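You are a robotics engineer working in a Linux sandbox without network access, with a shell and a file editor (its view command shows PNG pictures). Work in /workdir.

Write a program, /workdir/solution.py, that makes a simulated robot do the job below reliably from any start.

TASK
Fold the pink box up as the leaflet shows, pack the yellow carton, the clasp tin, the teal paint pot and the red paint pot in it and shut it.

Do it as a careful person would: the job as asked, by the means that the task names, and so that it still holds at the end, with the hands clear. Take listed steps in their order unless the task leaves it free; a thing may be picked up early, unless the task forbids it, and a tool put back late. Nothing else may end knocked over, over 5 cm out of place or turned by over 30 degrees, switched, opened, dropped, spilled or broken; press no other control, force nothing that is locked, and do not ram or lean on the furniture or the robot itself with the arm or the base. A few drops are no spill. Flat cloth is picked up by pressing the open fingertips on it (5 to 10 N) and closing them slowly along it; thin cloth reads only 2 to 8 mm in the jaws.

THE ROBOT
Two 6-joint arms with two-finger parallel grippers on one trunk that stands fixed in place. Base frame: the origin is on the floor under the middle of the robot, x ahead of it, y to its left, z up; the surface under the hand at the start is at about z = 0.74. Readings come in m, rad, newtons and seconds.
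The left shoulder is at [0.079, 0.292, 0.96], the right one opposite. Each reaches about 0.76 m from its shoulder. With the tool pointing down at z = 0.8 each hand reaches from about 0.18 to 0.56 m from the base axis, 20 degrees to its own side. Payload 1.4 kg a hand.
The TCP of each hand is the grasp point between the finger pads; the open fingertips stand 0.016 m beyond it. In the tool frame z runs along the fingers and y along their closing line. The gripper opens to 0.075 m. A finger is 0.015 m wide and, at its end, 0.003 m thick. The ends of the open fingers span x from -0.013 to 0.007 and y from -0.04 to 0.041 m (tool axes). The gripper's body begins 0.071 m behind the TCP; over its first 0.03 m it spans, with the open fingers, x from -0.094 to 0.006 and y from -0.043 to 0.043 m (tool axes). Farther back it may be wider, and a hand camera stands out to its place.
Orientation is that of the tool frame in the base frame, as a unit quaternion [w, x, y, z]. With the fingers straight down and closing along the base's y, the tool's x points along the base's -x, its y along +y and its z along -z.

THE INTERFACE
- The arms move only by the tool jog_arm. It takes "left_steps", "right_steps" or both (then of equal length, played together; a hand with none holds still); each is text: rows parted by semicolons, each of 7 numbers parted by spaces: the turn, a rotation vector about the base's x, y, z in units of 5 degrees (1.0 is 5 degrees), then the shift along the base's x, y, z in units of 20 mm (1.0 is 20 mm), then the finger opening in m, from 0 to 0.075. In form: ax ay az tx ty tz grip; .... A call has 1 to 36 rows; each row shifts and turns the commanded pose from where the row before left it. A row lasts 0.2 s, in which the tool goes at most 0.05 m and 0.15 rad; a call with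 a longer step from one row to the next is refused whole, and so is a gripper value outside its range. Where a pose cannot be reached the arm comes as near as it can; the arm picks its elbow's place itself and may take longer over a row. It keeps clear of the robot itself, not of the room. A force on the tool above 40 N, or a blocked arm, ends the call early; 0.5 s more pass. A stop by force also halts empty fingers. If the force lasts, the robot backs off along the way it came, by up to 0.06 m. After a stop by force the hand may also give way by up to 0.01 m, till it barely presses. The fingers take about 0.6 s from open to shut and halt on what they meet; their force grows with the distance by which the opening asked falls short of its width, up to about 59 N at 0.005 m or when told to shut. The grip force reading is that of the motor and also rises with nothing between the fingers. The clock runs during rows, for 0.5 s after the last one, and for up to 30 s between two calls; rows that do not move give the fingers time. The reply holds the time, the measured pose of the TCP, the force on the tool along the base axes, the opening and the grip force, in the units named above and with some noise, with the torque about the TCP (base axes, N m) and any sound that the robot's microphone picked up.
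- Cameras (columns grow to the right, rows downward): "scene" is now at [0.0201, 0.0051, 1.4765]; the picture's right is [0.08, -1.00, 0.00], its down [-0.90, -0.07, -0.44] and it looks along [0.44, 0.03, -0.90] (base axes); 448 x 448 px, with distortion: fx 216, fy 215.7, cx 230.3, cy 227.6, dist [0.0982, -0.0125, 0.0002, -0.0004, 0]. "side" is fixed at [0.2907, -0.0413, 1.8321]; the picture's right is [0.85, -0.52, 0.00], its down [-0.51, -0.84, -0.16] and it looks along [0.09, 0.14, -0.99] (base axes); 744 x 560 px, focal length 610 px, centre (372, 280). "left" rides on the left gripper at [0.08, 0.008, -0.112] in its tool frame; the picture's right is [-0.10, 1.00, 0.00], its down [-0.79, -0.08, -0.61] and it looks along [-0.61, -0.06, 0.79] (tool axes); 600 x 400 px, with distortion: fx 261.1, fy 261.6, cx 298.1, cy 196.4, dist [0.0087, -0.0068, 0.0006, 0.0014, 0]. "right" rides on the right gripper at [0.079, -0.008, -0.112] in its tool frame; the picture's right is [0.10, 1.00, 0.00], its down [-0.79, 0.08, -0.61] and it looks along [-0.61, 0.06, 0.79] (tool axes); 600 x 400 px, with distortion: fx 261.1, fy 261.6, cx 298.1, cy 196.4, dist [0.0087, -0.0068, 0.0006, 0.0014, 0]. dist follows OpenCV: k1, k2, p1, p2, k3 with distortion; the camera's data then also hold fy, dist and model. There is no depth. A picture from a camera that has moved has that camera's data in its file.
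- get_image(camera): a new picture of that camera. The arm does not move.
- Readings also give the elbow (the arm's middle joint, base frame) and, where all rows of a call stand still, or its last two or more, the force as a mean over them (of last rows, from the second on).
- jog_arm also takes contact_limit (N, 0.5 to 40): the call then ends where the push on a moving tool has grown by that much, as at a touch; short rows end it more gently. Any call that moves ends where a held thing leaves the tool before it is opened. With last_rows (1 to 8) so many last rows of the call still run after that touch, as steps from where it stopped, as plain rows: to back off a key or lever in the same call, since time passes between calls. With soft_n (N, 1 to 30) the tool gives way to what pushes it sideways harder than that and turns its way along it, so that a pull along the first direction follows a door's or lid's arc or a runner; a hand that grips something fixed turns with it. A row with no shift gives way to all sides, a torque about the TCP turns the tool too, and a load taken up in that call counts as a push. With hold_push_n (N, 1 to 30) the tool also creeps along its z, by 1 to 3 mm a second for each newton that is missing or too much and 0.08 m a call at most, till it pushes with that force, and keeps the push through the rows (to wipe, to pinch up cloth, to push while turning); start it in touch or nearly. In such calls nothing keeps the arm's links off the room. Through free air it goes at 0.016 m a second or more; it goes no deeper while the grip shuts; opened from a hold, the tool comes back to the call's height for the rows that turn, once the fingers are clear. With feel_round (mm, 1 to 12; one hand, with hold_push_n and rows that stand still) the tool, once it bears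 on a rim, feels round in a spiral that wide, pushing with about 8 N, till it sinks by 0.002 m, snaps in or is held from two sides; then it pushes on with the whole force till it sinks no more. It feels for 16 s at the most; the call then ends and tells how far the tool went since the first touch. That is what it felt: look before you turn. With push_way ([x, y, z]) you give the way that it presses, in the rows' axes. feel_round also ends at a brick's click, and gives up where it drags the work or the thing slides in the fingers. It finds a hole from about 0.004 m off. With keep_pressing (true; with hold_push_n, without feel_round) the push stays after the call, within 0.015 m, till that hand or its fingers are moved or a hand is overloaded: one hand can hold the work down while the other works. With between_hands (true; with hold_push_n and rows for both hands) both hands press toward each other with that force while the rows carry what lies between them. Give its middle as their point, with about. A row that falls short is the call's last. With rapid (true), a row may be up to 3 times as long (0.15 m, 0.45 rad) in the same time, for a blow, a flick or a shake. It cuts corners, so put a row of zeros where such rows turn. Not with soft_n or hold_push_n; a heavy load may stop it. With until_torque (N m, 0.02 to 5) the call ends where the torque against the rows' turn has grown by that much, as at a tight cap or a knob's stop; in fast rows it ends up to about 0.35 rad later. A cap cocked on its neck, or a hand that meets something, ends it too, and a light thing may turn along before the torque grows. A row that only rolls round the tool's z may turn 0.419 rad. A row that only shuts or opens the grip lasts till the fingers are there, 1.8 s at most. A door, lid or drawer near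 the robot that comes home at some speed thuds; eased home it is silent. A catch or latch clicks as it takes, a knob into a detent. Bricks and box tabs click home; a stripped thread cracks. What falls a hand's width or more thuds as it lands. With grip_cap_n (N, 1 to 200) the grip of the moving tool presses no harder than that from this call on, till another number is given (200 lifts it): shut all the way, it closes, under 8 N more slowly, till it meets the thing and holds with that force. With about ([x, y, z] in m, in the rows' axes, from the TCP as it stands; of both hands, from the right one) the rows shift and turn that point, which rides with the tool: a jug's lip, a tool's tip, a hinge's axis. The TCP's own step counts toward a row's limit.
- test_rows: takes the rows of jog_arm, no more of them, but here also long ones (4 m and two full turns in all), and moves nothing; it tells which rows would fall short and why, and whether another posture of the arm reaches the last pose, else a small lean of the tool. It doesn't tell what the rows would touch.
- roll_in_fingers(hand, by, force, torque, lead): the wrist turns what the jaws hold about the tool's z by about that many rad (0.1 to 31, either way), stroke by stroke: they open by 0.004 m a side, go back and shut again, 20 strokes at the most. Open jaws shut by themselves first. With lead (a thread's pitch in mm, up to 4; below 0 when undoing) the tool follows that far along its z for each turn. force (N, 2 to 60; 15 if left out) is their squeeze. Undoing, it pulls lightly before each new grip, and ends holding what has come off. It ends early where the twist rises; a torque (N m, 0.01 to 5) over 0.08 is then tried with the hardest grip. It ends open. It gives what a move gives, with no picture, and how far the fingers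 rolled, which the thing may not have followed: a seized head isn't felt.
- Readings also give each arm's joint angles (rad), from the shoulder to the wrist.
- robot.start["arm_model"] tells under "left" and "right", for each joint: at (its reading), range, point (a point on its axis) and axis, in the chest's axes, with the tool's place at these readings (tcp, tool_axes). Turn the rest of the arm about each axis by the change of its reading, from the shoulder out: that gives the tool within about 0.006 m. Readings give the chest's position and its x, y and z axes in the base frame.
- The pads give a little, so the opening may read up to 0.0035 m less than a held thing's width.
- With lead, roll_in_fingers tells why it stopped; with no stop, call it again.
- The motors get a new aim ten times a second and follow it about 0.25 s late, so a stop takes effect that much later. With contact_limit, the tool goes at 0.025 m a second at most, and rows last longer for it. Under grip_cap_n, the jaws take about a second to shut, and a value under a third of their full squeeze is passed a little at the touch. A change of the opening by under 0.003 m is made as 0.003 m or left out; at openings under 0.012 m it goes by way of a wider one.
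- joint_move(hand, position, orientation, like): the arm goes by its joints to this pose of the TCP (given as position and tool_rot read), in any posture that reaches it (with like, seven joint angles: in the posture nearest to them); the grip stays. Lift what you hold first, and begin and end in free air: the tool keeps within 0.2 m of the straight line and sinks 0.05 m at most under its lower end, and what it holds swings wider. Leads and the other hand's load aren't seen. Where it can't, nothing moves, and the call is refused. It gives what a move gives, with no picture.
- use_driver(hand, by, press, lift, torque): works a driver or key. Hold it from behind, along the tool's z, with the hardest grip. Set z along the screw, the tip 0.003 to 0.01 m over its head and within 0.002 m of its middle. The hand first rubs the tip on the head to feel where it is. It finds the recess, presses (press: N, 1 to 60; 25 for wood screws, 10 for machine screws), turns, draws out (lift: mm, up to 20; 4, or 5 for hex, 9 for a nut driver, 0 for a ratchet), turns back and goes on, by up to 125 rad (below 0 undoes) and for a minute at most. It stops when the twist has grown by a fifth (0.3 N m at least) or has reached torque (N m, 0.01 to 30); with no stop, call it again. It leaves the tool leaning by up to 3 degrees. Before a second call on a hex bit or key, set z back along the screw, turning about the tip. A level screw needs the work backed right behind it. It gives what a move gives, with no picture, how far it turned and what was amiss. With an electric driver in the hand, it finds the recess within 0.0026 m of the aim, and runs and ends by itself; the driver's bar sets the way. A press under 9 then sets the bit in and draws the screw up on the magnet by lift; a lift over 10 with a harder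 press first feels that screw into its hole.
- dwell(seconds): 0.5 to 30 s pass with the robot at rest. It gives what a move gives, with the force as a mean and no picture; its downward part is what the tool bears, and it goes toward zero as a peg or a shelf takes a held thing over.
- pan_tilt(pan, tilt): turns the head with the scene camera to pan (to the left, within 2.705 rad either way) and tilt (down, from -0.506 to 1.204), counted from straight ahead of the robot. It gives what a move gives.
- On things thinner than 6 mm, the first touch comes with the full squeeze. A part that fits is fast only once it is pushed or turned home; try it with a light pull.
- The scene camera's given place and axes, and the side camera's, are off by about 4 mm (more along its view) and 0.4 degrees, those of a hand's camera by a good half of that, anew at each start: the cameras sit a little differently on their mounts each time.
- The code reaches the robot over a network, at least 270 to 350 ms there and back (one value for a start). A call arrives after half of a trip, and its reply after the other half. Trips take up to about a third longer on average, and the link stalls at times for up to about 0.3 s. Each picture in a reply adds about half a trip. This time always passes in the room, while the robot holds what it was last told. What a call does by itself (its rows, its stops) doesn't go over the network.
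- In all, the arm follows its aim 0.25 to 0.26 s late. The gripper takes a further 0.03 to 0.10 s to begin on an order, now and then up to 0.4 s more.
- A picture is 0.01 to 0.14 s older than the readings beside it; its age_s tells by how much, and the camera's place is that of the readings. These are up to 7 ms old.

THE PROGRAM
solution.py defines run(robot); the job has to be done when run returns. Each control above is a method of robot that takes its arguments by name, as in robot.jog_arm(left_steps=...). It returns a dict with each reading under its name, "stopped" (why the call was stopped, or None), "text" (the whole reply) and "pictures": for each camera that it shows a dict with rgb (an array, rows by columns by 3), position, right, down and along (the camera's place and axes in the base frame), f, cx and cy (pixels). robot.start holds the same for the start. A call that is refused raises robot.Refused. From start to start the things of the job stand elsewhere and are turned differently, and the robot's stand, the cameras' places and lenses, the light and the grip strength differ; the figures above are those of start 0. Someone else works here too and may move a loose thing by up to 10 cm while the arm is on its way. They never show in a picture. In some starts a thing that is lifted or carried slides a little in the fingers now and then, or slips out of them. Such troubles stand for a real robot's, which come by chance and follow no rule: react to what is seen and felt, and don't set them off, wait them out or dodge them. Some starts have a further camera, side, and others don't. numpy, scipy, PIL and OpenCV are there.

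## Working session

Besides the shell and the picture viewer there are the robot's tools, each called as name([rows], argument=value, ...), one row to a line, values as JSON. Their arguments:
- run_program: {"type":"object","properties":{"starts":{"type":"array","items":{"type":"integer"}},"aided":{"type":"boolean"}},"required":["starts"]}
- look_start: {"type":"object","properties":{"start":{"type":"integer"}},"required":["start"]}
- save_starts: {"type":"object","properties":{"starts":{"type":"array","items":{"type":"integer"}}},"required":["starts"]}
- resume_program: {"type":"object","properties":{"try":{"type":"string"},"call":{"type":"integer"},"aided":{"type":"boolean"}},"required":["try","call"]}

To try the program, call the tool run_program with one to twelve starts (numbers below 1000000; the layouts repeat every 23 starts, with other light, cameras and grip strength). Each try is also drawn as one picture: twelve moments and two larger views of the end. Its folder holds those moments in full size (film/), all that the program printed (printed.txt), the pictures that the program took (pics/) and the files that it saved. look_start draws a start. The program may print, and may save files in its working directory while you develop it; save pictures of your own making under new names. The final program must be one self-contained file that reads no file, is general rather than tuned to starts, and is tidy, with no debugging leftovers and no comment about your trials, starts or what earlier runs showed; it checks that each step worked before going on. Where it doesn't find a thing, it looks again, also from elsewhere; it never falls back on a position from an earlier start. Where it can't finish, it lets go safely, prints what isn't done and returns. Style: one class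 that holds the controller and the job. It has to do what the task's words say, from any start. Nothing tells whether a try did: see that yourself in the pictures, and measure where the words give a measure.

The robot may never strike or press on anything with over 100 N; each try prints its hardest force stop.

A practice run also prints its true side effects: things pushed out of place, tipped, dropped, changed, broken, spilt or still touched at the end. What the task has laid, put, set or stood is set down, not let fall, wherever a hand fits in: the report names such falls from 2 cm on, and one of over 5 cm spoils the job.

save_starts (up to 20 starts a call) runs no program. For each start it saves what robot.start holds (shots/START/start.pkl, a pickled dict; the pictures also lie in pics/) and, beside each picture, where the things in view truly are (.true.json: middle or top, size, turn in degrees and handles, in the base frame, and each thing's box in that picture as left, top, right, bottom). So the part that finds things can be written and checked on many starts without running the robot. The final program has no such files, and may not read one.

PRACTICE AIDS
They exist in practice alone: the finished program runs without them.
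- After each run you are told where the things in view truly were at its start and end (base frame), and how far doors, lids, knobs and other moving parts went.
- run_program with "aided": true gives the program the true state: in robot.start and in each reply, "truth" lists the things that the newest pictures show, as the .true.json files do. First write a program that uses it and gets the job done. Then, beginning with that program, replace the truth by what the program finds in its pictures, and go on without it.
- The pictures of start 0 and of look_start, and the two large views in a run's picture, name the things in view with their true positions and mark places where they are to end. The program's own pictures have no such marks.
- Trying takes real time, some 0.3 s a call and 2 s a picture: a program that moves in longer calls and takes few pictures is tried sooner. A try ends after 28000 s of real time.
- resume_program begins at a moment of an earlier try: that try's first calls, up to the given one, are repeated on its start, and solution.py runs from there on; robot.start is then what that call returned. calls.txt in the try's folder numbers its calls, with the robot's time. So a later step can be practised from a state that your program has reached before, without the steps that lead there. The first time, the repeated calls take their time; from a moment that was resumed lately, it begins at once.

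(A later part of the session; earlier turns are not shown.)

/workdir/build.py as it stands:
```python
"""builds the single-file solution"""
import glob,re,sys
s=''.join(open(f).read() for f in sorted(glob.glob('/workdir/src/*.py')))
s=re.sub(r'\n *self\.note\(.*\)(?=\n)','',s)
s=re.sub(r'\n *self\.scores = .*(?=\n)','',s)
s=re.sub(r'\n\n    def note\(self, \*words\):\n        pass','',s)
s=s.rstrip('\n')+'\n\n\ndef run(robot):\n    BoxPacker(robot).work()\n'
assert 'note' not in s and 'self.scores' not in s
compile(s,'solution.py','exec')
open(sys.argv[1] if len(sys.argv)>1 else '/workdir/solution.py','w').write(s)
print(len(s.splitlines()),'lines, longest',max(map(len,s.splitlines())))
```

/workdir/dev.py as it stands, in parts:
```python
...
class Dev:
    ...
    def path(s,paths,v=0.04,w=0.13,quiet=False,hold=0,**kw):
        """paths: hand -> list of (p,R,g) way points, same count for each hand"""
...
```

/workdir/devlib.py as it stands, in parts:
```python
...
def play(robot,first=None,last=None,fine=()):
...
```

```bash
cd /workdir; grep -h "LOOK\|MARK\|>>\|note\|TROUBLE" runs/089_start103/log.txt | cut -c1-150 | head -50
```

```text
   LOOK #370 share 0.78 [ 401.    31.8 -180.6] err [  -4.     2.8 -359.6] 
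   note seen yellow carton [ 331.  -405.5   -1. ] 0.59 5.15 T [ 338. -402.  179.]
   note seen yellow carton [ 330.5 -405.5    0. ] 0.58 0.5 T [ 338. -402.  179.]
   note DROPPED yellow carton 0.0
   note head yellow carton [ 400.6 -153.    11. ] 0.6 T [ 393. -148. -159.]
   LOOK #390 share 0.59 [ 404.9   24.9 -183.7] err [  -0.1   -3.1 -363.7] 
   note seen yellow carton [ 387.1 -148.5   22. ] 0.54 14.23 T [ 393. -148. -159.]
   note seen yellow carton [ 388.1 -149.    22. ] 0.76 1.12 T [ 393. -148. -159.]
   >> #401 stopped in row 5 (right hand): the held thing left the tool; the commanded pose is now the measured one
   note head yellow carton [ 401.3 -166.1    1. ] 0.53 T [ 393. -149. -155.]
   LOOK #411 share 0.61 [ 405.2   26.7 -183.4] err [   0.2   -2.3 -363.4] 
   note seen yellow carton [ 388.3 -150.6   25. ] 0.68 20.23 T [ 393. -149. -155.]
   note seen yellow carton [ 386.8 -149.6   25. ] 0.76 1.8 T [ 393. -149. -155.]
   LOOK #428 share 0.78 [ 401.4   33.5 -180.3] err [  -3.6    1.5 -360.3] 
   note seen yellow carton [ 390. -321.    0.] 0.71 1.0 T [ 397. -319.  179.]
   note seen yellow carton [ 389.5 -322.     0. ] 0.7 1.12 T [ 397. -319.  179.]
   >> #443 right hand out of reach, approached as far as the arm can: row 1 (row 1: the arm can't take that pose from this posture; short by 0.0 m and
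   LOOK #447 share 0.75 [ 407.3   34.9 -180. ] err [  -2.7    1.9 -359. ] 
   note seen clasp tin [ 546.5 -320.     0. ] 0.71 2.5 T [ 552. -319.  -83.]
   note seen clasp tin [ 546. -320.    0.] 0.7 0.5 T [ 552. -319.  -83.]
   note DROPPED clasp tin 0.0
   LOOK #469 share 0.62 [ 407.9   32.9 -182.9] err [  -2.1   -0.1 -361.9] 
   note seen clasp tin [ 426.2 -162.4    0. ] 0.66 9.18 T [ 430. -162.  -82.]
   note seen clasp tin [ 425.2 -161.4    0. ] 0.74 1.41 T [ 430. -162.  -82.]
   LOOK #487 share 0.72 [ 405.3   36.7 -181.1] err [  -4.7    3.7 -361.1] 
   note seen clasp tin [ 414.5 -287.5    0. ] 0.68 3.54 T [ 420. -283.  173.]
   note seen clasp tin [ 413.  -287.5    0. ] 0.67 1.5 T [ 420. -283.  173.]
   LOOK #505 share 0.72 [ 405.7   35.9 -181.3] err [  -4.3    2.9 -361.3] 
   note seen teal paint pot [251.  204.5   0. ] 0.77 2.83 T [258. 203.  -8.]
   note seen teal paint pot [251.  204.5   0. ] 0.77 0.0 T [258. 203.  -8.]
   LOOK #525 share 0.72 [ 406.5   34.7 -181.4] err [  -3.5    1.7 -361.4] 
   note seen red paint pot [440. 233.   0.] 0.78 4.61 T [447. 230.  66.]
   note seen red paint pot [439.5 232.5   0. ] 0.79 0.71 T [447. 230.  66.]
   LOOK #546 share 0.68 [ 405.8   35.3 -181.2] err [  -4.2    2.3 -361.2] 
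   note showing 0.53 0.56 0.71 0.41
== MARK pack_all call 547 t1001 LS=90 RS=89 RFE=90 LBE=84 RBE=86 FW=89 WT=82 IW=97 BW=11 RW=99 | 410 33 1 y180 t0
   LOOK #575 share 0.72 [ 408.9   41.2 -180.3] err [  -2.1    3.2 -360.3] BW 84/88 LID 94/94
   LOOK #575 share 0.72 [ 408.9   41.2 -180.3] err [  -2.1    3.2 -360.3] BW 84/88 LID 94/94
   note showing 0.33 0.49 0.19 0.17
== MARK close call 576 t1058 RS=90 RFE=90 RBE=89 FW=89 WT=82 IW=97 BW=88 LID=94 RW=99 FL=86 | 411 38 1 y180 t0
```

```bash
cd /workdir && cat > solution.py <<'E'
import sys; sys.path.insert(0,'/workdir')
from devlib import *
def run(robot):
    play(robot,last='fold_front')
E
sed -n 150,372p src/30_fold.py
```

```text
        def pushing(radius, angle, push=0.0):
            point, normal = self.on_arc(name, radius, angle)
            return self.tip_at(flat(point, max(point[2], 3)), self.stance(hand, out, 42), 30, out, push * normal)

        self.park(hand)
        self.hold_floor(OTHER[hand], 20)
        if rest < 30:
            start = pushing(55.5, 0)
            self.travel({hand: start._replace(tcp=start.tcp + 5 * EZ)})
            self.settle(hand, within=1.5)
            self.go(hand, start, pushing(36.5, 0)._replace(force=-2 * out - EZ), speed=30)
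            self.go(hand, *(pushing(35.5, angle, 3.2) for angle in range(10, 71, 10)), speed=40)
            self.go(hand, pushing(37.5, 45), pushing(43.5, 20), pushing(49.5, 10), speed=60)
            rest = 30
        else:
            self.travel({hand: pushing(55.5, max(rest - 50, 10))})
        angles = np.arange(goal, rest - 5, -12)[::-1]
        self.go(hand, pushing(31, max(rest - 40, 10)),
                *(pushing(33, angle, np.interp(angle, (90, 140), (4.5, 8))) for angle in angles), speed=40)
        offset = self.tip(hand, out) - middle
        if np.degrees(np.arctan2(offset[2], offset @ out)) < goal - 5:
            self.settle(hand)
        self.go(hand, *(pushing(35, angle) for angle in np.arange(goal - 15, 69, -15)), speed=60)
        self.let_go(*SIDE)
        self.folds[name] = 81

    def fold_sides(self):
        """The right side is not held later on; if it leaned out far, its ear would jam the front wall."""
        sides = [hand + " side" for hand in SIDE]
        for _ in range(4):
            for hand in SIDE:
                if self.folds[hand + " side"] < 8:
                    self.start_side(hand, raised=self.folds[OTHER[hand] + " side"] >= 8)
                    self.folds[hand + " side"] = 15
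            self.let_go(*SIDE)
            self.look(0, 0, *sides)
            if min(self.folds[name] for name in sides) >= 8:
                break
        else:
            raise Stuck("the side walls could not be lifted off the table")
        self.repeat("the side walls", {hand + " side": (72, partial(self.raise_side, hand)) for hand in SIDE})
        if self.folds["right side"] < 78:
            self.raise_side("right")
            self.look(0, 0, *sides)

    def repeat(self, what, steps, v=0.0):
        """Does the step for each panel, and again for those that are then seen short of their least angle."""
        for _ in range(4):
            short = [name for name, (least, _) in steps.items() if self.folds[name] < least]
            if not short:
                return
            for name in short:
                steps[name][1]()
            self.look(0, v, *steps)
        if any(self.folds[name] < least for name, (least, _) in steps.items()):
            raise Stuck(f"{what} would not stay folded")

    def fold_ear(self, hand, end):
        """Sweeps an ear round with one finger and pinches it against its side wall.

        The fingertip starts low and far out on the ear, or the side wall would lean in and jam it.
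        """
        side, holder = SIDE[hand], OTHER[hand]
        inward = self.way(side, 0)

        def finger(a, b, tilt, pitch, roll, grip, push=(0, 0), z=24):
            axes = about(EZ, side * roll) @ self.stance(hand, -inward, tilt, pitch)
            point = self.spot(side * (a - 86.5), (68.2 + b) * (1 if end == "back" else -1), z)
            return self.tip_at(point, axes, grip, inward, self.way(side * push[0], push[1]))

        if end == "front":
            sweep = [finger(-28, 52, 25, 0, 0, 0), finger(-8, 52, 25, 0, 10, 0), finger(16, 48, 25, 0, 40, 0, (1, 0)),
                     finger(36, 34, 20, 3, 45, 20, (0.5, 1)), finger(44, 14, 5, 10, 15, 64, (0, 1.5), 26),
                     finger(36, -6, 0, 10, 0, 58, (-0.5, 1.5), 26), finger(26, -14, 0, 10, 0, 36, (-1, 1))]
            pinch = finger(17, -16, 0, 10, 0, 21)
        else:
            sweep = [finger(-28, 42, 30, 0, 0, 0), finger(-6, 42, 30, 0, 0, 0), finger(16, 40, 30, 0, 0, 0, (1, 0)),
                     finger(32, 26, 25, 0, 0, 20, (0.5, -1)), finger(37, 4, 8, 0, 0, 60, (0, -1.5)),
                     finger(32, -16, 0, 0, 0, 54, (-0.5, -1.5)), finger(26, -25, 0, 0, 0, 36, (-1, -1))]
            pinch = finger(9.5, -27, 0, 0, 0, 13.5)
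        if not self.aim[holder].force.any():
            self.park(hand)
            self.hold_floor(holder, 15)
        self.travel({hand: sweep[0]}, over=85)
        self.settle(hand, within=1.5)
        for aim in sweep[1:]:
            self.go(hand, aim, speed=60)
        self.go(hand, pinch, pinch, pinch, speed=30)
        back = [aim._replace(force=np.zeros(3)) for aim in sweep[:3:-1]]
        self.go(hand, *back, back[-1]._replace(tcp=back[-1].tcp + 45 * EZ), speed=80)
        self.folds[f"{hand} {end} ear"] = 80 if end == "front" else 88

    def fold_ears(self):
        """A back ear that stands out over the back wall's crease would jam that wall, so these go further."""
        self.repeat("the ears", {f"{hand} {end} ear": (least, partial(self.fold_ear, hand, end))
                                 for hand in ("right", "left") for end, least in (("front", 66), ("back", 78))})

    def grasp_side(self, hand, pitch=0.0):
        """Takes the side wall on the hand's own side between the fingers."""
        side = SIDE[hand]
        self.park(OTHER[hand])
        for _ in range(3):
            aim = self.tip_at(self.spot(-86.5 * side, 20, 14), self.stance(hand, self.way(side, 0), 0, pitch), 44)
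            self.travel({hand: aim})
            self.settle(hand, within=1.5)
            self.go(hand, aim._replace(grip=0), grip_cap_n=30)
            if np.linalg.norm(self.true_pose(hand)[0] - aim.tcp) < 8:
                return
            self.release(hand, 44)
            self.look(0, 0)
        raise Stuck("the side wall could not be taken")

    def carry(self, hand, goal):
        """Draws the box that the hand holds over the table to another place."""
        aim, change = self.shifted(hand, 0 * EZ), goal - self.place
        change[2] = wrap(change[2])
        aims = []
        for part in np.linspace(0.1, 1, 10):
            swing = about(EZ, part * change[2])
            aims.append(aim._replace(tcp=flat(self.place + part * change) + swing @ (aim.tcp - flat(self.place)),
                                     axes=swing @ aim.axes))
        self.go(hand, *aims, speed=80)
        self.settle(hand, within=1.5)
        self.place = self.place + change

    def at_front(self, hand, v, z, tilt, grip=0.0, force=(0, 0), lean=15.0):
        """The aim of the hand that works the front wall, by its finger on the lid's side; it leans away from the other."""
        back = self.way(0, 1)
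        upright = np.column_stack([self.way(-SIDE[hand], 0), SIDE[hand] * back, -EZ])
        axes = about(self.way(1, 0), tilt) @ about(back, -lean * SIDE[hand]) @ upright
        point = self.spot(-SIDE[hand] * np.interp(v, (-150, -60), (22, 46)), v, z)
        return self.tip_at(point, axes, grip, back, self.way(0, *force))

    def roll_front(self, hand):
        """Raises the front wall and rolls the inner wall over the ears.

        The other hand holds a side wall. It lifts the box first, so that a finger gets under the edge.
        A finger that has lost the edge runs ahead of its aim.
        """
        holder = OTHER[hand]
        hold, finger = self.shifted(holder, 0 * EZ), partial(self.at_front, hand)

        def raising(angle, push=2.5):
            cos, sin = polar(angle)
            radius = np.interp(angle, (5, 25, 80), (92, 84, 79))
            return finger(-74 - radius * cos, 1 + radius * sin, np.interp(angle, (5, 40), (30, 38)),
                          np.interp(angle, (40, 80), (0, 34)), (push, 1.5 * cos))

        for push in 3, 4, 5:
            self.travel({hand: finger(-179, 12, 30)})
            self.settle(hand, within=1.5)
            self.go(holder, hold._replace(tcp=hold.tcp + 62 * EZ), speed=60)
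            self.go(hand, finger(-176, 6, 30), finger(-163, 6, 30, 0, (push, 0)), speed=30)
            self.move({hand: [raising(angle, push) for angle in np.linspace(6, 22, 9)],
                       holder: [hold._replace(tcp=hold.tcp + rise * EZ) for rise in np.linspace(54, 0, 8)]
                       + [hold._replace(force=-15 * EZ)]}, speed=60)
            self.go(hand, raising(35), speed=60)
            if (self.true_pose(hand)[0] - self.aim[hand].tcp) @ self.way(0, 1, 1) < 8:
                break
        else:
            raise Stuck("the front wall could not be lifted")
        for angle in 50, 65, 80, 92:
            self.go(hand, raising(angle), speed=60)
        self.folds.update(SPRUNG)
        for step in [(-54, 81, 38, 38, (4, -2)), (-38, 70, 38, 44, (4, -4)), (-32, 52, 33, 50, (4, -6)),
                     (-35, 32, 20, 41, (4, -9)), (-42, 16, 6, 30, (4, -10)), (-43, 6, 0, 28, (3, -6)),
                     (-43, 6, 0, 28, (3, 0))]:
            if not self.go(hand, finger(*step), speed=50):
                raise Stuck("the inner wall is jammed")

    def roll_front_again(self, hand):
        """Takes a front wall that has sprung open between the jaws, sets it upright and bends its inner wall down."""
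        holder, finger = OTHER[hand], partial(self.at_front, hand)
        self.travel({hand: finger(-80, 102, 38, 75)}, over=125)
        self.settle(hand, within=1.5)
        self.go(holder, self.shifted(holder, 0 * EZ, force=-15 * EZ))
        self.folds.update(SPRUNG)
        for step in [(-42, 58, 38, 75), (-28, 70, 38, 73, (4, 0)), (-15, 78, 36, 72, (7, 0)), (-20, 56, 18, 56, (7, -1)),
                     (-28, 36, 6, 46, (6, -4)), (-37, 20, 3, 36, (5, -6)), (-43, 8, 0, 29, (4, -5)),
                     (-43, 8, 0, 29, (3, 0))]:
            if not self.go(hand, finger(*step), speed=50):
                raise Stuck("the inner wall is jammed")

    def latch(self, hand):
        """Pinches the inner wall home; the other hand bears on its top edge, and the tabs snap in as the pinch eases."""
        finger, presser = partial(self.at_front, hand, lean=28), OTHER[hand]
        axes = self.stance(presser, self.way(SIDE[hand], 0), 14, 12)
        self.go(hand, finger(-50, 10, 0, 20, (2, 0)), finger(-57, 11, 0, 16), speed=40, grip_cap_n=200)
        self.go(hand, finger(-61, 11, 0), grip_cap_n=45)
        self.release(presser, 44)
        with suppress(Stuck):
            for v, force in (-61, 20), (-56, 24), (-66, 24):
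                if self.clicks >= 2:
                    break
                self.press({presser: (self.spot(68 * SIDE[hand], v, 48), axes)}, force)
                self.go(hand, finger(-59, 11, 0, 14), grip_cap_n=200)
                self.go(hand, finger(-61, 11, 0), grip_cap_n=20)
                self.let_go(presser, rise=45)
        self.go(hand, finger(-36, 12, 0, 75), grip_cap_n=200)
        self.go(hand, finger(-36, 66, 0, 75))
        self.let_go(*SIDE)

    def fold_front(self):
        """Makes the double front wall. It may stand by friction alone, so its two tabs have to be heard to snap in.

        The side that is not held is set upright first, or its ear would stand in the way.
        """
        rolled = self.folds["wall top"] > 0
        if rolled:
            self.look(0, -40, "front wall", guesses=(SPRUNG, TRAY))
            self.folds.update(TRAY if self.folds["front wall"] > 80 else {})
        self.grasp_side("right")
        self.release("right", 44)
        self.grasp_side("left")
        self.carry("left", self.stations()[1])
        self.folds["left side"] = 90
        self.glance("right", 20, -40)
        (self.roll_front_again if rolled else self.roll_front)("right")
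        self.latch("right")
        if self.clicks < 2:
            raise Stuck("the tabs of the inner wall did not snap in")
        self.folds.update(TRAY)
```

resume_program(try="083_start109", call=94, aided=true)

```text
start 109: the program ran to its end; ended at 475 s after 157 calls; force stops 0; side effects: none; picture: runs/090_start109/film.png
truly, at the start (base frame, m): pink box middle [0.431, -0.088, 0.741], turned -88.0 degrees; yellow carton middle [0.358, -0.269, 0.753], turned 17.0 degrees; pink box inside top [0.433, -0.088, 0.743], turned -88.0 degrees; clasp tin middle [0.63, -0.296, 0.751], turned -49.0 degrees; teal paint pot middle [0.507, 0.136, 0.756], turned -34.0 degrees; red paint pot middle [0.482, 0.205, 0.756], turned 104.0 degrees; pink box right front ear middle [0.339, -0.201, 0.741], turned to -0.0 degrees (shut 90.0, open 0.0); pink box right side middle [0.435, -0.197, 0.741], turned to 0.0 degrees (shut 90.0, open 0.0); pink box front wall middle [0.337, -0.092, 0.741], turned to -0.0 degrees (shut 90.0, open 0.0); pink box wall top middle [0.311, -0.093, 0.741], turned to -0.0 degrees (shut 90.0, open 0.0); pink box inner wall middle [0.285, -0.094, 0.741], turned to 0.0 degrees (shut 90.0, open 0.0); pink box left front ear middle [0.33, 0.017, 0.741], turned to -0.0 degrees (shut 90.0, open 0.0); pink box right back ear middle [0.529, -0.193, 0.741], turned to 0.0 degrees (shut 90.0, open 0.0); pink box back wall middle [0.525, -0.084, 0.741], turned to -0.0 degrees (shut 90.0, open 0.0); pink box left side middle [0.426, 0.021, 0.741], turned to 0.0 degrees (shut 90.0, open 0.0); pink box right lid wing middle [0.621, -0.179, 0.741], turned to 0.0 degrees (shut 90.0, open 0.0)
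truly, at the end (base frame, m): pink box middle [0.42, -0.027, 0.741], turned -44.0 degrees; yellow carton middle [0.363, -0.426, 0.753], turned 0.0 degrees; pink box inside top [0.421, -0.026, 0.743], turned -44.0 degrees; clasp tin middle [0.63, -0.296, 0.751], turned -49.0 degrees; teal paint pot middle [0.538, 0.245, 0.756], turned -15.0 degrees; red paint pot middle [0.455, 0.244, 0.756], turned 104.0 degrees; pink box wall top middle [0.372, -0.076, 0.787], turned to 80.5 degrees (shut 90.0, open 0.0); pink box right front ear middle [0.414, -0.117, 0.765], turned to 89.6 degrees (shut 90.0, open 0.0); pink box inner wall middle [0.375, -0.073, 0.765], turned to 98.5 degrees (shut 90.0, open 0.0); pink box front wall middle [0.37, -0.078, 0.764], turned to 89.4 degrees (shut 90.0, open 0.0); pink box left side middle [0.358, 0.033, 0.764], turned to 91.1 degrees (shut 90.0, open 0.0); pink box right side middle [0.483, -0.087, 0.764], turned to 88.8 degrees (shut 90.0, open 0.0); pink box left back ear middle [0.425, 0.066, 0.763], turned to 86.3 degrees (shut 90.0, open 0.0); pink box left front ear middle [0.331, -0.036, 0.763], turned to 89.6 degrees (shut 90.0, open 0.0); pink box right back ear middle [0.513, -0.02, 0.764], turned to 86.7 degrees (shut 90.0, open 0.0); pink box back wall middle [0.486, 0.041, 0.742], turned to 0.3 degrees (shut 90.0, open 0.0)
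truly, parts that move: pink box right front ear turns from 90 (shut) to 0 (open) degrees: -0 at the start, -30.7 to 149.1 on the way, 89.6 at the end; pink box right side turns from 90 (shut) to 0 (open) degrees: 0 at the start, 0 to 147.6 on the way, 88.8 at the end; pink box front wall turns from 90 (shut) to 0 (open) degrees: -0 at the start, -0 to 90.7 on the way, 89.4 at the end; pink box wall top turns from 90 (shut) to 0 (open) degrees: -0 at the start, -0 to 98.4 on the way, 80.5 at the end; pink box inner wall turns from 90 (shut) to 0 (open) degrees: 0 at the start, 0 to 100.9 on the way, 98.5 at the end; pink box left front ear turns from 90 (shut) to 0 (open) degrees: -0 at the start, -28.2 to 151.3 on the way, 89.6 at the end; pink box right back ear turns from 90 (shut) to 0 (open) degrees: 0 at the start, -30.7 to 164.3 on the way, 86.7 at the end; pink box back wall turns from 90 (shut) to 0 (open) degrees: -0 at the start, -0 to 15.1 on the way, 0.3 at the end
fold_sides#157 fold_ears#210 fold_front#251 t475
```

```bash
cd /workdir; grep -h "LOOK\|MARK\|>>\|note\|TROUBLE" runs/090_start109/log.txt | cut -c1-150 | head -50
```

```text
   LOOK #114 share 0.94 [376.8 -45.1 -88.4] err [-3.2 -2.1  0.6] LS 23/21 RS 14/13
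   LOOK #143 share 0.92 [375.7 -44.7 -88.6] err [-3.3 -2.7  0.4] LS 81/82 RS 76/75
   LOOK #156 share 0.88 [376.2 -42.6 -89. ] err [-2.8 -0.6  0. ] LS 83/82 RS 84/84
== MARK fold_sides call 157 t310 LS=82 RS=84 LFE=-11 RFE=-12 LBE=-11 RBE=-12 | 379 -42 1 y-89 t0
   LOOK #209 share 0.88 [375.  -44.1 -88.5] err [-4.  -3.1  0.5] RFE 80/79 RBE 86/87 LFE 81/79 LBE 83/86
== MARK fold_ears call 210 t404 LS=78 RS=81 LFE=79 RFE=79 LBE=86 RBE=87 | 379 -41 1 y-89 t0
   LOOK #224 share 0.86 [414.1 -31.8 -44.1] err [-4.9 -0.8  0.9] 
   >> #242 stopped in row 3 (right hand): the held thing left the tool; the commanded pose is now the measured one
   >> #244 heard: click, click
== MARK fold_front call 251 t475 LS=91 RS=89 LFE=90 RFE=90 LBE=86 RBE=87 FW=89 WT=80 IW=98 | 420 -27 1 y-44 t0
```

```bash
cd /workdir && rm -rf old/src_091 && cp -r src old/src_091 && python build.py && cp solution.py old/build_091.py
```

```text
1749 lines, longest 125
```

run_program(starts=[107,108,112,113,114,115,116,117,118,119,120,121])

```text
start 107: the program ran to its end; ended at 922 s after 477 calls; force stops 0; side effects: none; picture: runs/091_start107/film.png
truly, at the start (base frame, m): pink box middle [0.356, 0.11, 0.741], turned -94.0 degrees; yellow carton middle [0.363, -0.108, 0.753], turned -73.0 degrees; pink box inside top [0.358, 0.11, 0.743], turned -94.0 degrees; clasp tin middle [0.483, -0.098, 0.751], turned 139.0 degrees; teal paint pot middle [0.345, 0.351, 0.756], turned -112.0 degrees; red paint pot middle [0.409, 0.407, 0.756], turned -28.0 degrees; folded t-shirt middle [0.4, -0.463, 0.771], turned -89.0 degrees; pink box left side middle [0.363, 0.219, 0.741], turned to 0.0 degrees (shut 90.0, open 0.0); pink box left front ear middle [0.266, 0.225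, 0.741], turned to -0.0 degrees (shut 90.0, open 0.0); folded t-shirt middle [0.391, -0.46, 0.75], turned -91.0 degrees; pink box left back ear middle [0.456, 0.213, 0.741], turned to 0.0 degrees (shut 90.0, open 0.0); pink box front wall middle [0.262, 0.116, 0.741], turned to -0.0 degrees (shut 90.0, open 0.0); pink box wall top middle [0.236, 0.118, 0.741], turned to -0.0 degrees (shut 90.0, open 0.0); pink box inner wall middle [0.211, 0.119, 0.741], turned to -0.0 degrees (shut 90.0, open 0.0); pink box back wall middle [0.45, 0.104, 0.741], turned to -0.0 degrees (shut 90.0, open 0.0); pink box left lid wing middle [0.548, 0.197, 0.741], turned to 0.0 degrees (shut 90.0, open 0.0)
truly, at the end (base frame, m): pink box middle [0.408, 0.111, 0.741], turned 179.0 degrees; yellow carton middle [0.382, 0.093, 0.756], turned 179.0 degrees; pink box inside top [0.408, 0.11, 0.743], turned 179.0 degrees; clasp tin middle [0.456, 0.091, 0.754], turned 107.0 degrees; teal paint pot middle [0.447, 0.147, 0.759], turned 142.0 degrees; red paint pot middle [0.38, 0.148, 0.759], turned -134.0 degrees; pink box right front ear middle [0.351, 0.181, 0.764], turned to 89.6 degrees (shut 90.0, open 0.0); pink box wall top middle [0.409, 0.18, 0.787], turned to 81.9 degrees (shut 90.0, open 0.0); pink box right side middle [0.321, 0.113, 0.764], turned to 89.5 degrees (shut 90.0, open 0.0); pink box right lid wing middle [0.329, 0.109, 0.767], turned to 99.6 degrees (shut 90.0, open 0.0); pink box front wall middle [0.409, 0.183, 0.764], turned to 89.4 degrees (shut 90.0, open 0.0); pink box inner wall middle [0.409, 0.176, 0.765], turned to 97.1 degrees (shut 90.0, open 0.0); pink box lid flap middle [0.409, 0.172, 0.763], turned to 86.5 degrees (shut 90.0, open 0.0); pink box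 lid middle [0.408, 0.105, 0.784], turned to 93.4 degrees (shut 90.0, open 0.0); folded t-shirt middle [0.4, -0.463, 0.771], turned -89.0 degrees; pink box left front ear middle [0.467, 0.179, 0.764], turned to 89.6 degrees (shut 90.0, open 0.0)
truly, parts that move: pink box left side turns from 90 (shut) to 0 (open) degrees: 0 at the start, 0 to 137 on the way, 89.4 at the end; pink box left front ear turns from 90 (shut) to 0 (open) degrees: -0 at the start, -4 to 152 on the way, 89.6 at the end; pink box left back ear turns from 90 (shut) to 0 (open) degrees: 0 at the start, -4 to 169.7 on the way, 89.5 at the end; pink box front wall turns from 90 (shut) to 0 (open) degrees: -0 at the start, -0 to 90.7 on the way, 89.4 at the end; pink box wall top turns from 90 (shut) to 0 (open) degrees: -0 at the start, -0 to 98.2 on the way, 81.9 at the end; pink box inner wall turns from 90 (shut) to 0 (open) degrees: -0 at the start, -0 to 107.5 on the way, 97.1 at the end; pink box back wall turns from 90 (shut) to 0 (open) degrees: -0 at the start, -0 to 90.6 on the way, 88.8 at the end; pink box left lid wing turns from 90 (shut) to 0 (open) degrees: 0 at the start, 0 to 172 on the way, 99.7 at the end
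The box is folded, packed and shut.

start 108: the program ran to its end; ended at 1014 s after 504 calls; force stops 0; side effects: none; picture: runs/091_start108/film.png
truly, at the start (base frame, m): pink box middle [0.513, 0.008, 0.741], turned 89.0 degrees; yellow carton middle [0.27, -0.183, 0.753], turned -33.0 degrees; pink box inside top [0.511, 0.008, 0.743], turned 89.0 degrees; clasp tin middle [0.379, -0.196, 0.751], turned -104.0 degrees; teal paint pot middle [0.504, 0.25, 0.756], turned -113.0 degrees; red paint pot middle [0.344, 0.213, 0.756], turned 101.0 degrees; pink box left lid wing middle [0.326, -0.089, 0.742], turned to 0.0 degrees (shut 90.0, open 0.0); pink box left back ear middle [0.418, -0.1, 0.742], turned to 0.0 degrees (shut 90.0, open 0.0); pink box lid middle [0.33, 0.01, 0.742], turned to -0.0 degrees (shut 90.0, open 0.0); pink box right lid wing middle [0.328, 0.109, 0.742], turned to 0.0 degrees (shut 90.0, open 0.0); pink box lid flap middle [0.245, 0.011, 0.741], turned to 0.0 degrees (shut 90.0, open 0.0); pink box back wall middle [0.419, 0.009, 0.742], turned to 0.0 degrees (shut 90.0, open 0.0); pink box right back ear middle [0.421, 0.118, 0.741], turned to 0.0 degrees (shut 90.0, open 0.0); pink box left side middle [0.512, -0.101, 0.741], turned to 0.0 degrees (shut 90.0, open 0.0); pink box right side middle [0.514, 0.117, 0.741], turned to -0.0 degrees (shut 90.0, open 0.0); stepped side panel middle [0.45, 0.432, 0.854], turned -90.0 degrees
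truly, at the end (base frame, m): pink box middle [0.404, 0.063, 0.741], turned -179.0 degrees; yellow carton middle [0.379, 0.044, 0.756], turned 1.0 degrees; pink box inside top [0.404, 0.061, 0.743], turned -179.0 degrees; clasp tin middle [0.45, 0.046, 0.754], turned -118.0 degrees; teal paint pot middle [0.438, 0.094, 0.759], turned 157.0 degrees; red paint pot middle [0.374, 0.093, 0.759], turned 28.0 degrees; green clay dish middle [0.24, 0.426, 0.751], turned -90.0 degrees; stepped side panel middle [0.45, 0.432, 0.854], turned -90.0 degrees; pink box right front ear middle [0.345, 0.131, 0.764], turned to 89.6 degrees (shut 90.0, open 0.0); pink box wall top middle [0.403, 0.132, 0.787], turned to 81.8 degrees (shut 90.0, open 0.0); price tag middle [0.325, 0.47, 0.765], turned -90.0 degrees; pink box front wall middle [0.403, 0.135, 0.764], turned to 89.4 degrees (shut 90.0, open 0.0); pink box inner wall middle [0.403, 0.128, 0.765], turned to 97.2 degrees (shut 90.0, open 0.0); card holder middle [0.325, 0.47, 0.747], turned -90.0 degrees; pink box lid flap middle [0.403, 0.123, 0.763], turned to 84.7 degrees (shut 90.0, open 0.0); pink box right side middle [0.318, 0.062, 0.764], turned to 89.6 degrees (shut 90.0, open 0.0)
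truly, parts that move: pink box left lid wing turns from 90 (shut) to 0 (open) degrees: 0 at the start, -0.1 to 172 on the way, 99.9 at the end; pink box left back ear turns from 90 (shut) to 0 (open) degrees: 0 at the start, -22.3 to 163.1 on the way, 89.4 at the end; pink box lid turns from 90 (shut) to 0 (open) degrees: -0 at the start, -0.6 to 94.9 on the way, 94.9 at the end; pink box right lid wing turns from 90 (shut) to 0 (open) degrees: 0 at the start, -0.1 to 172 on the way, 100.3 at the end; pink box lid flap turns from 90 (shut) to 0 (open) degrees: 0 at the start, 0 to 115.2 on the way, 84.7 at the end; pink box back wall turns from 90 (shut) to 0 (open) degrees: 0 at the start, -0.1 to 90.6 on the way, 87.4 at the end; pink box right back ear turns from 90 (shut) to 0 (open) degrees: 0 at the start, -32.1 to 164 on the way, 89.4 at the end; pink box left side turns from 90 (shut) to 0 (open) degrees: 0 at the start, -0.1 to 144.2 on the way, 89.9 at the end
The box is folded, packed and shut.

start 112: the program ran to its end; ended at 863 s after 437 calls; force stops 0; side effects: none; picture: runs/091_start112/film.png
truly, at the start (base frame, m): pink box middle [0.438, -0.089, 0.741], turned -101.0 degrees; yellow carton middle [0.438, -0.274, 0.753], turned -158.0 degrees; pink box inside top [0.44, -0.089, 0.743], turned -101.0 degrees; clasp tin middle [0.557, -0.315, 0.751], turned -36.0 degrees; teal paint pot middle [0.574, 0.114, 0.756], turned 104.0 degrees; red paint pot middle [0.61, 0.053, 0.756], turned 150.0 degrees; price tag middle [0.425, 0.42, 0.765], turned -90.0 degrees; pink clay dish middle [0.34, 0.464, 0.751], turned -90.0 degrees; card holder middle [0.425, 0.42, 0.747], turned -90.0 degrees; stepped side panel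 middle [0.55, 0.458, 0.854], turned -90.0 degrees; green clay dish middle [0.34, 0.376, 0.751], turned -90.0 degrees; green cat key ring middle [0.33, 0.587, 0.773], turned -90.0 degrees; blue bear key ring middle [0.39, 0.587, 0.773], turned -90.0 degrees; stepped side panel middle [0.55, 0.382, 0.854], turned -90.0 degrees; panel holder middle [0.55, 0.42, 0.752], turned -90.0 degrees; key ring holder middle [0.36, 0.68, 0.747], turned -90.0 degrees
truly, at the end (base frame, m): pink box middle [0.403, 0.034, 0.741], turned -180.0 degrees; yellow carton middle [0.377, 0.016, 0.756], turned -179.0 degrees; pink box inside top [0.403, 0.033, 0.743], turned -180.0 degrees; clasp tin middle [0.446, 0.014, 0.754], turned -36.0 degrees; teal paint pot middle [0.436, 0.068, 0.759], turned 28.0 degrees; red paint pot middle [0.373, 0.065, 0.759], turned 90.0 degrees; green clay dish middle [0.34, 0.376, 0.751], turned -90.0 degrees; pink box right front ear middle [0.344, 0.102, 0.764], turned to 89.6 degrees (shut 90.0, open 0.0); pink box wall top middle [0.402, 0.103, 0.787], turned to 81.6 degrees (shut 90.0, open 0.0); price tag middle [0.425, 0.42, 0.765], turned -90.0 degrees; pink clay dish middle [0.34, 0.464, 0.751], turned -90.0 degrees; pink box front wall middle [0.402, 0.106, 0.764], turned to 89.4 degrees (shut 90.0, open 0.0); pink box inner wall middle [0.402, 0.099, 0.765], turned to 97.4 degrees (shut 90.0, open 0.0); pink box lid flap middle [0.402, 0.095, 0.765], turned to 85.6 degrees (shut 90.0, open 0.0); card holder middle [0.425, 0.42, 0.747], turned -90.0 degrees; pink box right side middle [0.316, 0.034, 0.764], turned to 89.5 degrees (shut 90.0, open 0.0)
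truly, parts that move: pink box right front ear turns from 90 (shut) to 0 (open) degrees: -0 at the start, -33.3 to 149.1 on the way, 89.6 at the end; pink box right side turns from 90 (shut) to 0 (open) degrees: 0 at the start, 0 to 148.1 on the way, 89.5 at the end; pink box inner wall turns from 90 (shut) to 0 (open) degrees: 0 at the start, 0 to 108.7 on the way, 97.4 at the end; pink box wall top turns from 90 (shut) to 0 (open) degrees: -0 at the start, -0 to 98.2 on the way, 81.6 at the end; pink box front wall turns from 90 (shut) to 0 (open) degrees: -0 at the start, -0 to 90.7 on the way, 89.4 at the end; pink box left front ear turns from 90 (shut) to 0 (open) degrees: -0 at the start, -24.5 to 149.2 on the way, 89.6 at the end; pink box left side turns from 90 (shut) to 0 (open) degrees: 0 at the start, -0.1 to 145.3 on the way, 89.5 at the end; pink box back wall turns from 90 (shut) to 0 (open) degrees: -0 at the start, -0 to 90.6 on the way, 87.3 at the end
The box is folded, packed and shut.

start 113: the program ran to its end; ended at 901 s after 449 calls; force stops 0; side effects: none; picture: runs/091_start113/film.png
truly, at the start (base frame, m): pink box middle [0.36, -0.1, 0.741], turned -54.0 degrees; yellow carton middle [0.644, -0.253, 0.753], turned 62.0 degrees; pink box inside top [0.361, -0.099, 0.743], turned -54.0 degrees; clasp tin middle [0.316, -0.311, 0.751], turned 44.0 degrees; teal paint pot middle [0.26, 0.159, 0.756], turned -152.0 degrees; red paint pot middle [0.509, 0.193, 0.756], turned 75.0 degrees; pink box left back ear middle [0.371, 0.043, 0.741], turned to 0.0 degrees (shut 90.0, open 0.0); pink box left side middle [0.296, -0.012, 0.741], turned to 0.0 degrees (shut 90.0, open 0.0); pink box right front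 ear middle [0.346, -0.246, 0.741], turned to -0.0 degrees (shut 90.0, open 0.0); pink box left lid wing middle [0.452, 0.089, 0.741], turned to 0.0 degrees (shut 90.0, open 0.0); pink box wall top middle [0.263, -0.171, 0.741], turned to -0.0 degrees (shut 90.0, open 0.0); pink box front wall middle [0.284, -0.156, 0.741], turned to -0.0 degrees (shut 90.0, open 0.0); pink box inner wall middle [0.243, -0.187, 0.741], turned to -0.0 degrees (shut 90.0, open 0.0); pink box right side middle [0.425, -0.189, 0.741], turned to 0.0 degrees (shut 90.0, open 0.0); pink box back wall middle [0.436, -0.045, 0.741], turned to -0.0 degrees (shut 90.0, open 0.0); pink box left front ear middle [0.218, -0.07, 0.741], turned to -0.0 degrees (shut 90.0, open 0.0)
truly, at the end (base frame, m): pink box middle [0.4, 0.034, 0.741], turned -179.0 degrees; yellow carton middle [0.374, 0.015, 0.756], turned 1.0 degrees; pink box inside top [0.4, 0.032, 0.743], turned -179.0 degrees; clasp tin middle [0.445, 0.015, 0.754], turned 90.0 degrees; teal paint pot middle [0.432, 0.066, 0.759], turned -167.0 degrees; red paint pot middle [0.367, 0.066, 0.759], turned 1.0 degrees; green clay dish middle [0.29, 0.376, 0.751], turned -90.0 degrees; price tag middle [0.375, 0.42, 0.765], turned -90.0 degrees; pink box wall top middle [0.4, 0.103, 0.787], turned to 81.0 degrees (shut 90.0, open 0.0); pink clay dish middle [0.29, 0.464, 0.751], turned -90.0 degrees; stepped side panel middle [0.5, 0.382, 0.854], turned -90.0 degrees; card holder middle [0.375, 0.42, 0.747], turned -90.0 degrees; pink box front wall middle [0.4, 0.106, 0.764], turned to 89.4 degrees (shut 90.0, open 0.0); pink box inner wall middle [0.4, 0.099, 0.765], turned to 98.0 degrees (shut 90.0, open 0.0); pink box lid flap middle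 [0.4, 0.095, 0.763], turned to 88.0 degrees (shut 90.0, open 0.0); pink box right side middle [0.314, 0.033, 0.764], turned to 89.3 degrees (shut 90.0, open 0.0)
truly, parts that move: pink box left back ear turns from 90 (shut) to 0 (open) degrees: 0 at the start, -18.3 to 162 on the way, 89.6 at the end; pink box left side turns from 90 (shut) to 0 (open) degrees: 0 at the start, 0 to 142.9 on the way, 89.5 at the end; pink box right front ear turns from 90 (shut) to 0 (open) degrees: -0 at the start, -29.6 to 149.2 on the way, 89.6 at the end; pink box left lid wing turns from 90 (shut) to 0 (open) degrees: 0 at the start, -0.1 to 172 on the way, 99.1 at the end; pink box wall top turns from 90 (shut) to 0 (open) degrees: -0 at the start, -0 to 98.3 on the way, 81 at the end; pink box front wall turns from 90 (shut) to 0 (open) degrees: -0 at the start, -0 to 90.7 on the way, 89.4 at the end; pink box inner wall turns from 90 (shut) to 0 (open) degrees: -0 at the start, -0 to 109.7 on the way, 98 at the end; pink box right side turns from 90 (shut) to 0 (open) degrees: 0 at the start, 0 to 147.2 on the way, 89.3 at the end
The box is folded, packed and shut.

start 114: the program ran to its end; ended at 944 s after 464 calls; force stops 0; side effects: none; picture: runs/091_start114/film.png
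truly, at the start (base frame, m): pink box middle [0.387, -0.064, 0.741], turned -96.0 degrees; yellow carton middle [0.344, -0.337, 0.753], turned 98.0 degrees; pink box inside top [0.389, -0.064, 0.743], turned -96.0 degrees; clasp tin middle [0.594, -0.331, 0.751], turned -149.0 degrees; teal paint pot middle [0.314, 0.225, 0.756], turned -138.0 degrees; red paint pot middle [0.442, 0.177, 0.756], turned 129.0 degrees; pink box right side middle [0.376, -0.172, 0.741], turned to 0.0 degrees (shut 90.0, open 0.0); pink box left front ear middle [0.301, 0.054, 0.741], turned to -0.0 degrees (shut 90.0, open 0.0); pink box right front ear middle [0.28, -0.163, 0.741], turned to -0.0 degrees (shut 90.0, open 0.0); pink box left side middle [0.398, 0.045, 0.741], turned to 0.0 degrees (shut 90.0, open 0.0); pink box right back ear middle [0.47, -0.181, 0.741], turned to 0.0 degrees (shut 90.0, open 0.0); pink box front wall middle [0.293, -0.054, 0.741], turned to -0.0 degrees (shut 90.0, open 0.0); pink box wall top middle [0.267, -0.052, 0.741], turned to -0.0 degrees (shut 90.0, open 0.0); pink box inner wall middle [0.242, -0.05, 0.741], turned to 0.0 degrees (shut 90.0, open 0.0); pink box back wall middle [0.481, -0.073, 0.741], turned to -0.0 degrees (shut 90.0, open 0.0); pink box left back ear middle [0.491, 0.036, 0.741], turned to 0.0 degrees (shut 90.0, open 0.0)
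truly, at the end (base frame, m): pink box middle [0.397, 0.034, 0.741], turned -179.0 degrees; yellow carton middle [0.373, 0.016, 0.756], turned -179.0 degrees; pink box inside top [0.397, 0.033, 0.743], turned -179.0 degrees; clasp tin middle [0.441, 0.016, 0.754], turned -148.0 degrees; teal paint pot middle [0.431, 0.063, 0.759], turned 178.0 degrees; red paint pot middle [0.366, 0.062, 0.759], turned 54.0 degrees; green clay dish middle [0.29, 0.326, 0.751], turned -90.0 degrees; price tag middle [0.375, 0.37, 0.765], turned -90.0 degrees; pink clay dish middle [0.29, 0.414, 0.751], turned -90.0 degrees; card holder middle [0.375, 0.37, 0.747], turned -90.0 degrees; stepped side panel middle [0.5, 0.332, 0.854], turned -90.0 degrees; pink box right front ear middle [0.338, 0.102, 0.764], turned to 89.6 degrees (shut 90.0, open 0.0); pink box wall top middle [0.396, 0.103, 0.787], turned to 81.5 degrees (shut 90.0, open 0.0); stepped side panel middle [0.5, 0.408, 0.854], turned -90.0 degrees; pink box front wall middle [0.396, 0.106, 0.764], turned to 89.4 degrees (shut 90.0, open 0.0); pink box inner wall middle [0.396, 0.099, 0.765], turned to 97.5 degrees (shut 90.0, open 0.0)
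truly, parts that move: pink box right side turns from 90 (shut) to 0 (open) degrees: 0 at the start, 0 to 155.3 on the way, 90 at the end; pink box left front ear turns from 90 (shut) to 0 (open) degrees: -0 at the start, -11.6 to 150.6 on the way, 89.6 at the end; pink box right front ear turns from 90 (shut) to 0 (open) degrees: -0 at the start, -60.2 to 146 on the way, 89.6 at the end; pink box left side turns from 90 (shut) to 0 (open) degrees: 0 at the start, -0.1 to 141 on the way, 89.6 at the end; pink box right back ear turns from 90 (shut) to 0 (open) degrees: 0 at the start, -60.2 to 164.5 on the way, 89.4 at the end; pink box front wall turns from 90 (shut) to 0 (open) degrees: -0 at the start, -0 to 90.7 on the way, 89.4 at the end; pink box wall top turns from 90 (shut) to 0 (open) degrees: -0 at the start, -0 to 98.2 on the way, 81.5 at the end; pink box inner wall turns from 90 (shut) to 0 (open) degrees: 0 at the start, 0 to 109.4 on the way, 97.5 at the end
The box is folded, packed and shut.

start 115: the program ran to its end; ended at 907 s after 467 calls; force stops 0; side effects: none; picture: runs/091_start115/film.png
truly, at the start (base frame, m): pink box middle [0.428, 0.017, 0.741], turned -59.0 degrees; yellow carton middle [0.317, -0.244, 0.753], turned -25.0 degrees; pink box inside top [0.429, 0.018, 0.743], turned -59.0 degrees; clasp tin middle [0.495, -0.202, 0.751], turned -50.0 degrees; teal paint pot middle [0.39, 0.206, 0.756], turned -142.0 degrees; red paint pot middle [0.271, 0.267, 0.756], turned 106.0 degrees; pink box left front ear middle [0.289, 0.061, 0.741], turned to -0.0 degrees (shut 90.0, open 0.0); pink box left side middle [0.372, 0.111, 0.741], turned to 0.0 degrees (shut 90.0, open 0.0); pink box inner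 wall middle [0.303, -0.058, 0.741], turned to 0.0 degrees (shut 90.0, open 0.0); pink box right front ear middle [0.401, -0.126, 0.741], turned to -0.0 degrees (shut 90.0, open 0.0); pink box wall top middle [0.325, -0.045, 0.741], turned to -0.0 degrees (shut 90.0, open 0.0); pink box front wall middle [0.347, -0.032, 0.741], turned to -0.0 degrees (shut 90.0, open 0.0); pink box left back ear middle [0.453, 0.158, 0.741], turned to 0.0 degrees (shut 90.0, open 0.0); pink box right side middle [0.484, -0.077, 0.741], turned to 0.0 degrees (shut 90.0, open 0.0); pink box back wall middle [0.509, 0.065, 0.741], turned to -0.0 degrees (shut 90.0, open 0.0); pink box left lid wing middle [0.537, 0.197, 0.741], turned to 0.0 degrees (shut 90.0, open 0.0)
truly, at the end (base frame, m): pink box middle [0.4, 0.071, 0.741], turned -179.0 degrees; yellow carton middle [0.375, 0.052, 0.756], turned 1.0 degrees; pink box inside top [0.4, 0.069, 0.743], turned -179.0 degrees; clasp tin middle [0.442, 0.053, 0.754], turned -63.0 degrees; teal paint pot middle [0.433, 0.098, 0.759], turned 144.0 degrees; red paint pot middle [0.369, 0.101, 0.759], turned 92.0 degrees; pink box wall top middle [0.399, 0.139, 0.787], turned to 81.7 degrees (shut 90.0, open 0.0); green clay dish middle [0.29, 0.426, 0.751], turned -90.0 degrees; pink box front wall middle [0.399, 0.142, 0.764], turned to 89.4 degrees (shut 90.0, open 0.0); pink box inner wall middle [0.399, 0.135, 0.765], turned to 97.3 degrees (shut 90.0, open 0.0); pink box lid flap middle [0.399, 0.131, 0.762], turned to 85.7 degrees (shut 90.0, open 0.0); pink box right side middle [0.313, 0.069, 0.764], turned to 89.5 degrees (shut 90.0, open 0.0); pink box right lid wing middle [0.321, 0.065, 0.767], turned to 99.6 degrees (shut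 90.0, open 0.0); stepped side panel middle [0.5, 0.432, 0.854], turned -90.0 degrees; pink box lid middle [0.4, 0.064, 0.783], turned to 94.1 degrees (shut 90.0, open 0.0); card holder middle [0.375, 0.47, 0.747], turned -90.0 degrees
truly, parts that move: pink box left front ear turns from 90 (shut) to 0 (open) degrees: -0 at the start, -27.9 to 150.2 on the way, 89.6 at the end; pink box left side turns from 90 (shut) to 0 (open) degrees: 0 at the start, 0 to 146.7 on the way, 89.7 at the end; pink box inner wall turns from 90 (shut) to 0 (open) degrees: 0 at the start, 0 to 107.8 on the way, 97.3 at the end; pink box right front ear turns from 90 (shut) to 0 (open) degrees: -0 at the start, -25.4 to 149.2 on the way, 89.6 at the end; pink box wall top turns from 90 (shut) to 0 (open) degrees: -0 at the start, -0 to 98.2 on the way, 81.7 at the end; pink box front wall turns from 90 (shut) to 0 (open) degrees: -0 at the start, -0 to 90.7 on the way, 89.4 at the end; pink box left back ear turns from 90 (shut) to 0 (open) degrees: 0 at the start, -27.9 to 162.5 on the way, 89.5 at the end; pink box right side turns from 90 (shut) to 0 (open) degrees: 0 at the start, -0.1 to 145.5 on the way, 89.5 at the end
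The box is folded, packed and shut.

start 116: the program ran to its end; ended at 926 s after 470 calls; force stops 0; side effects: none; picture: runs/091_start116/film.png
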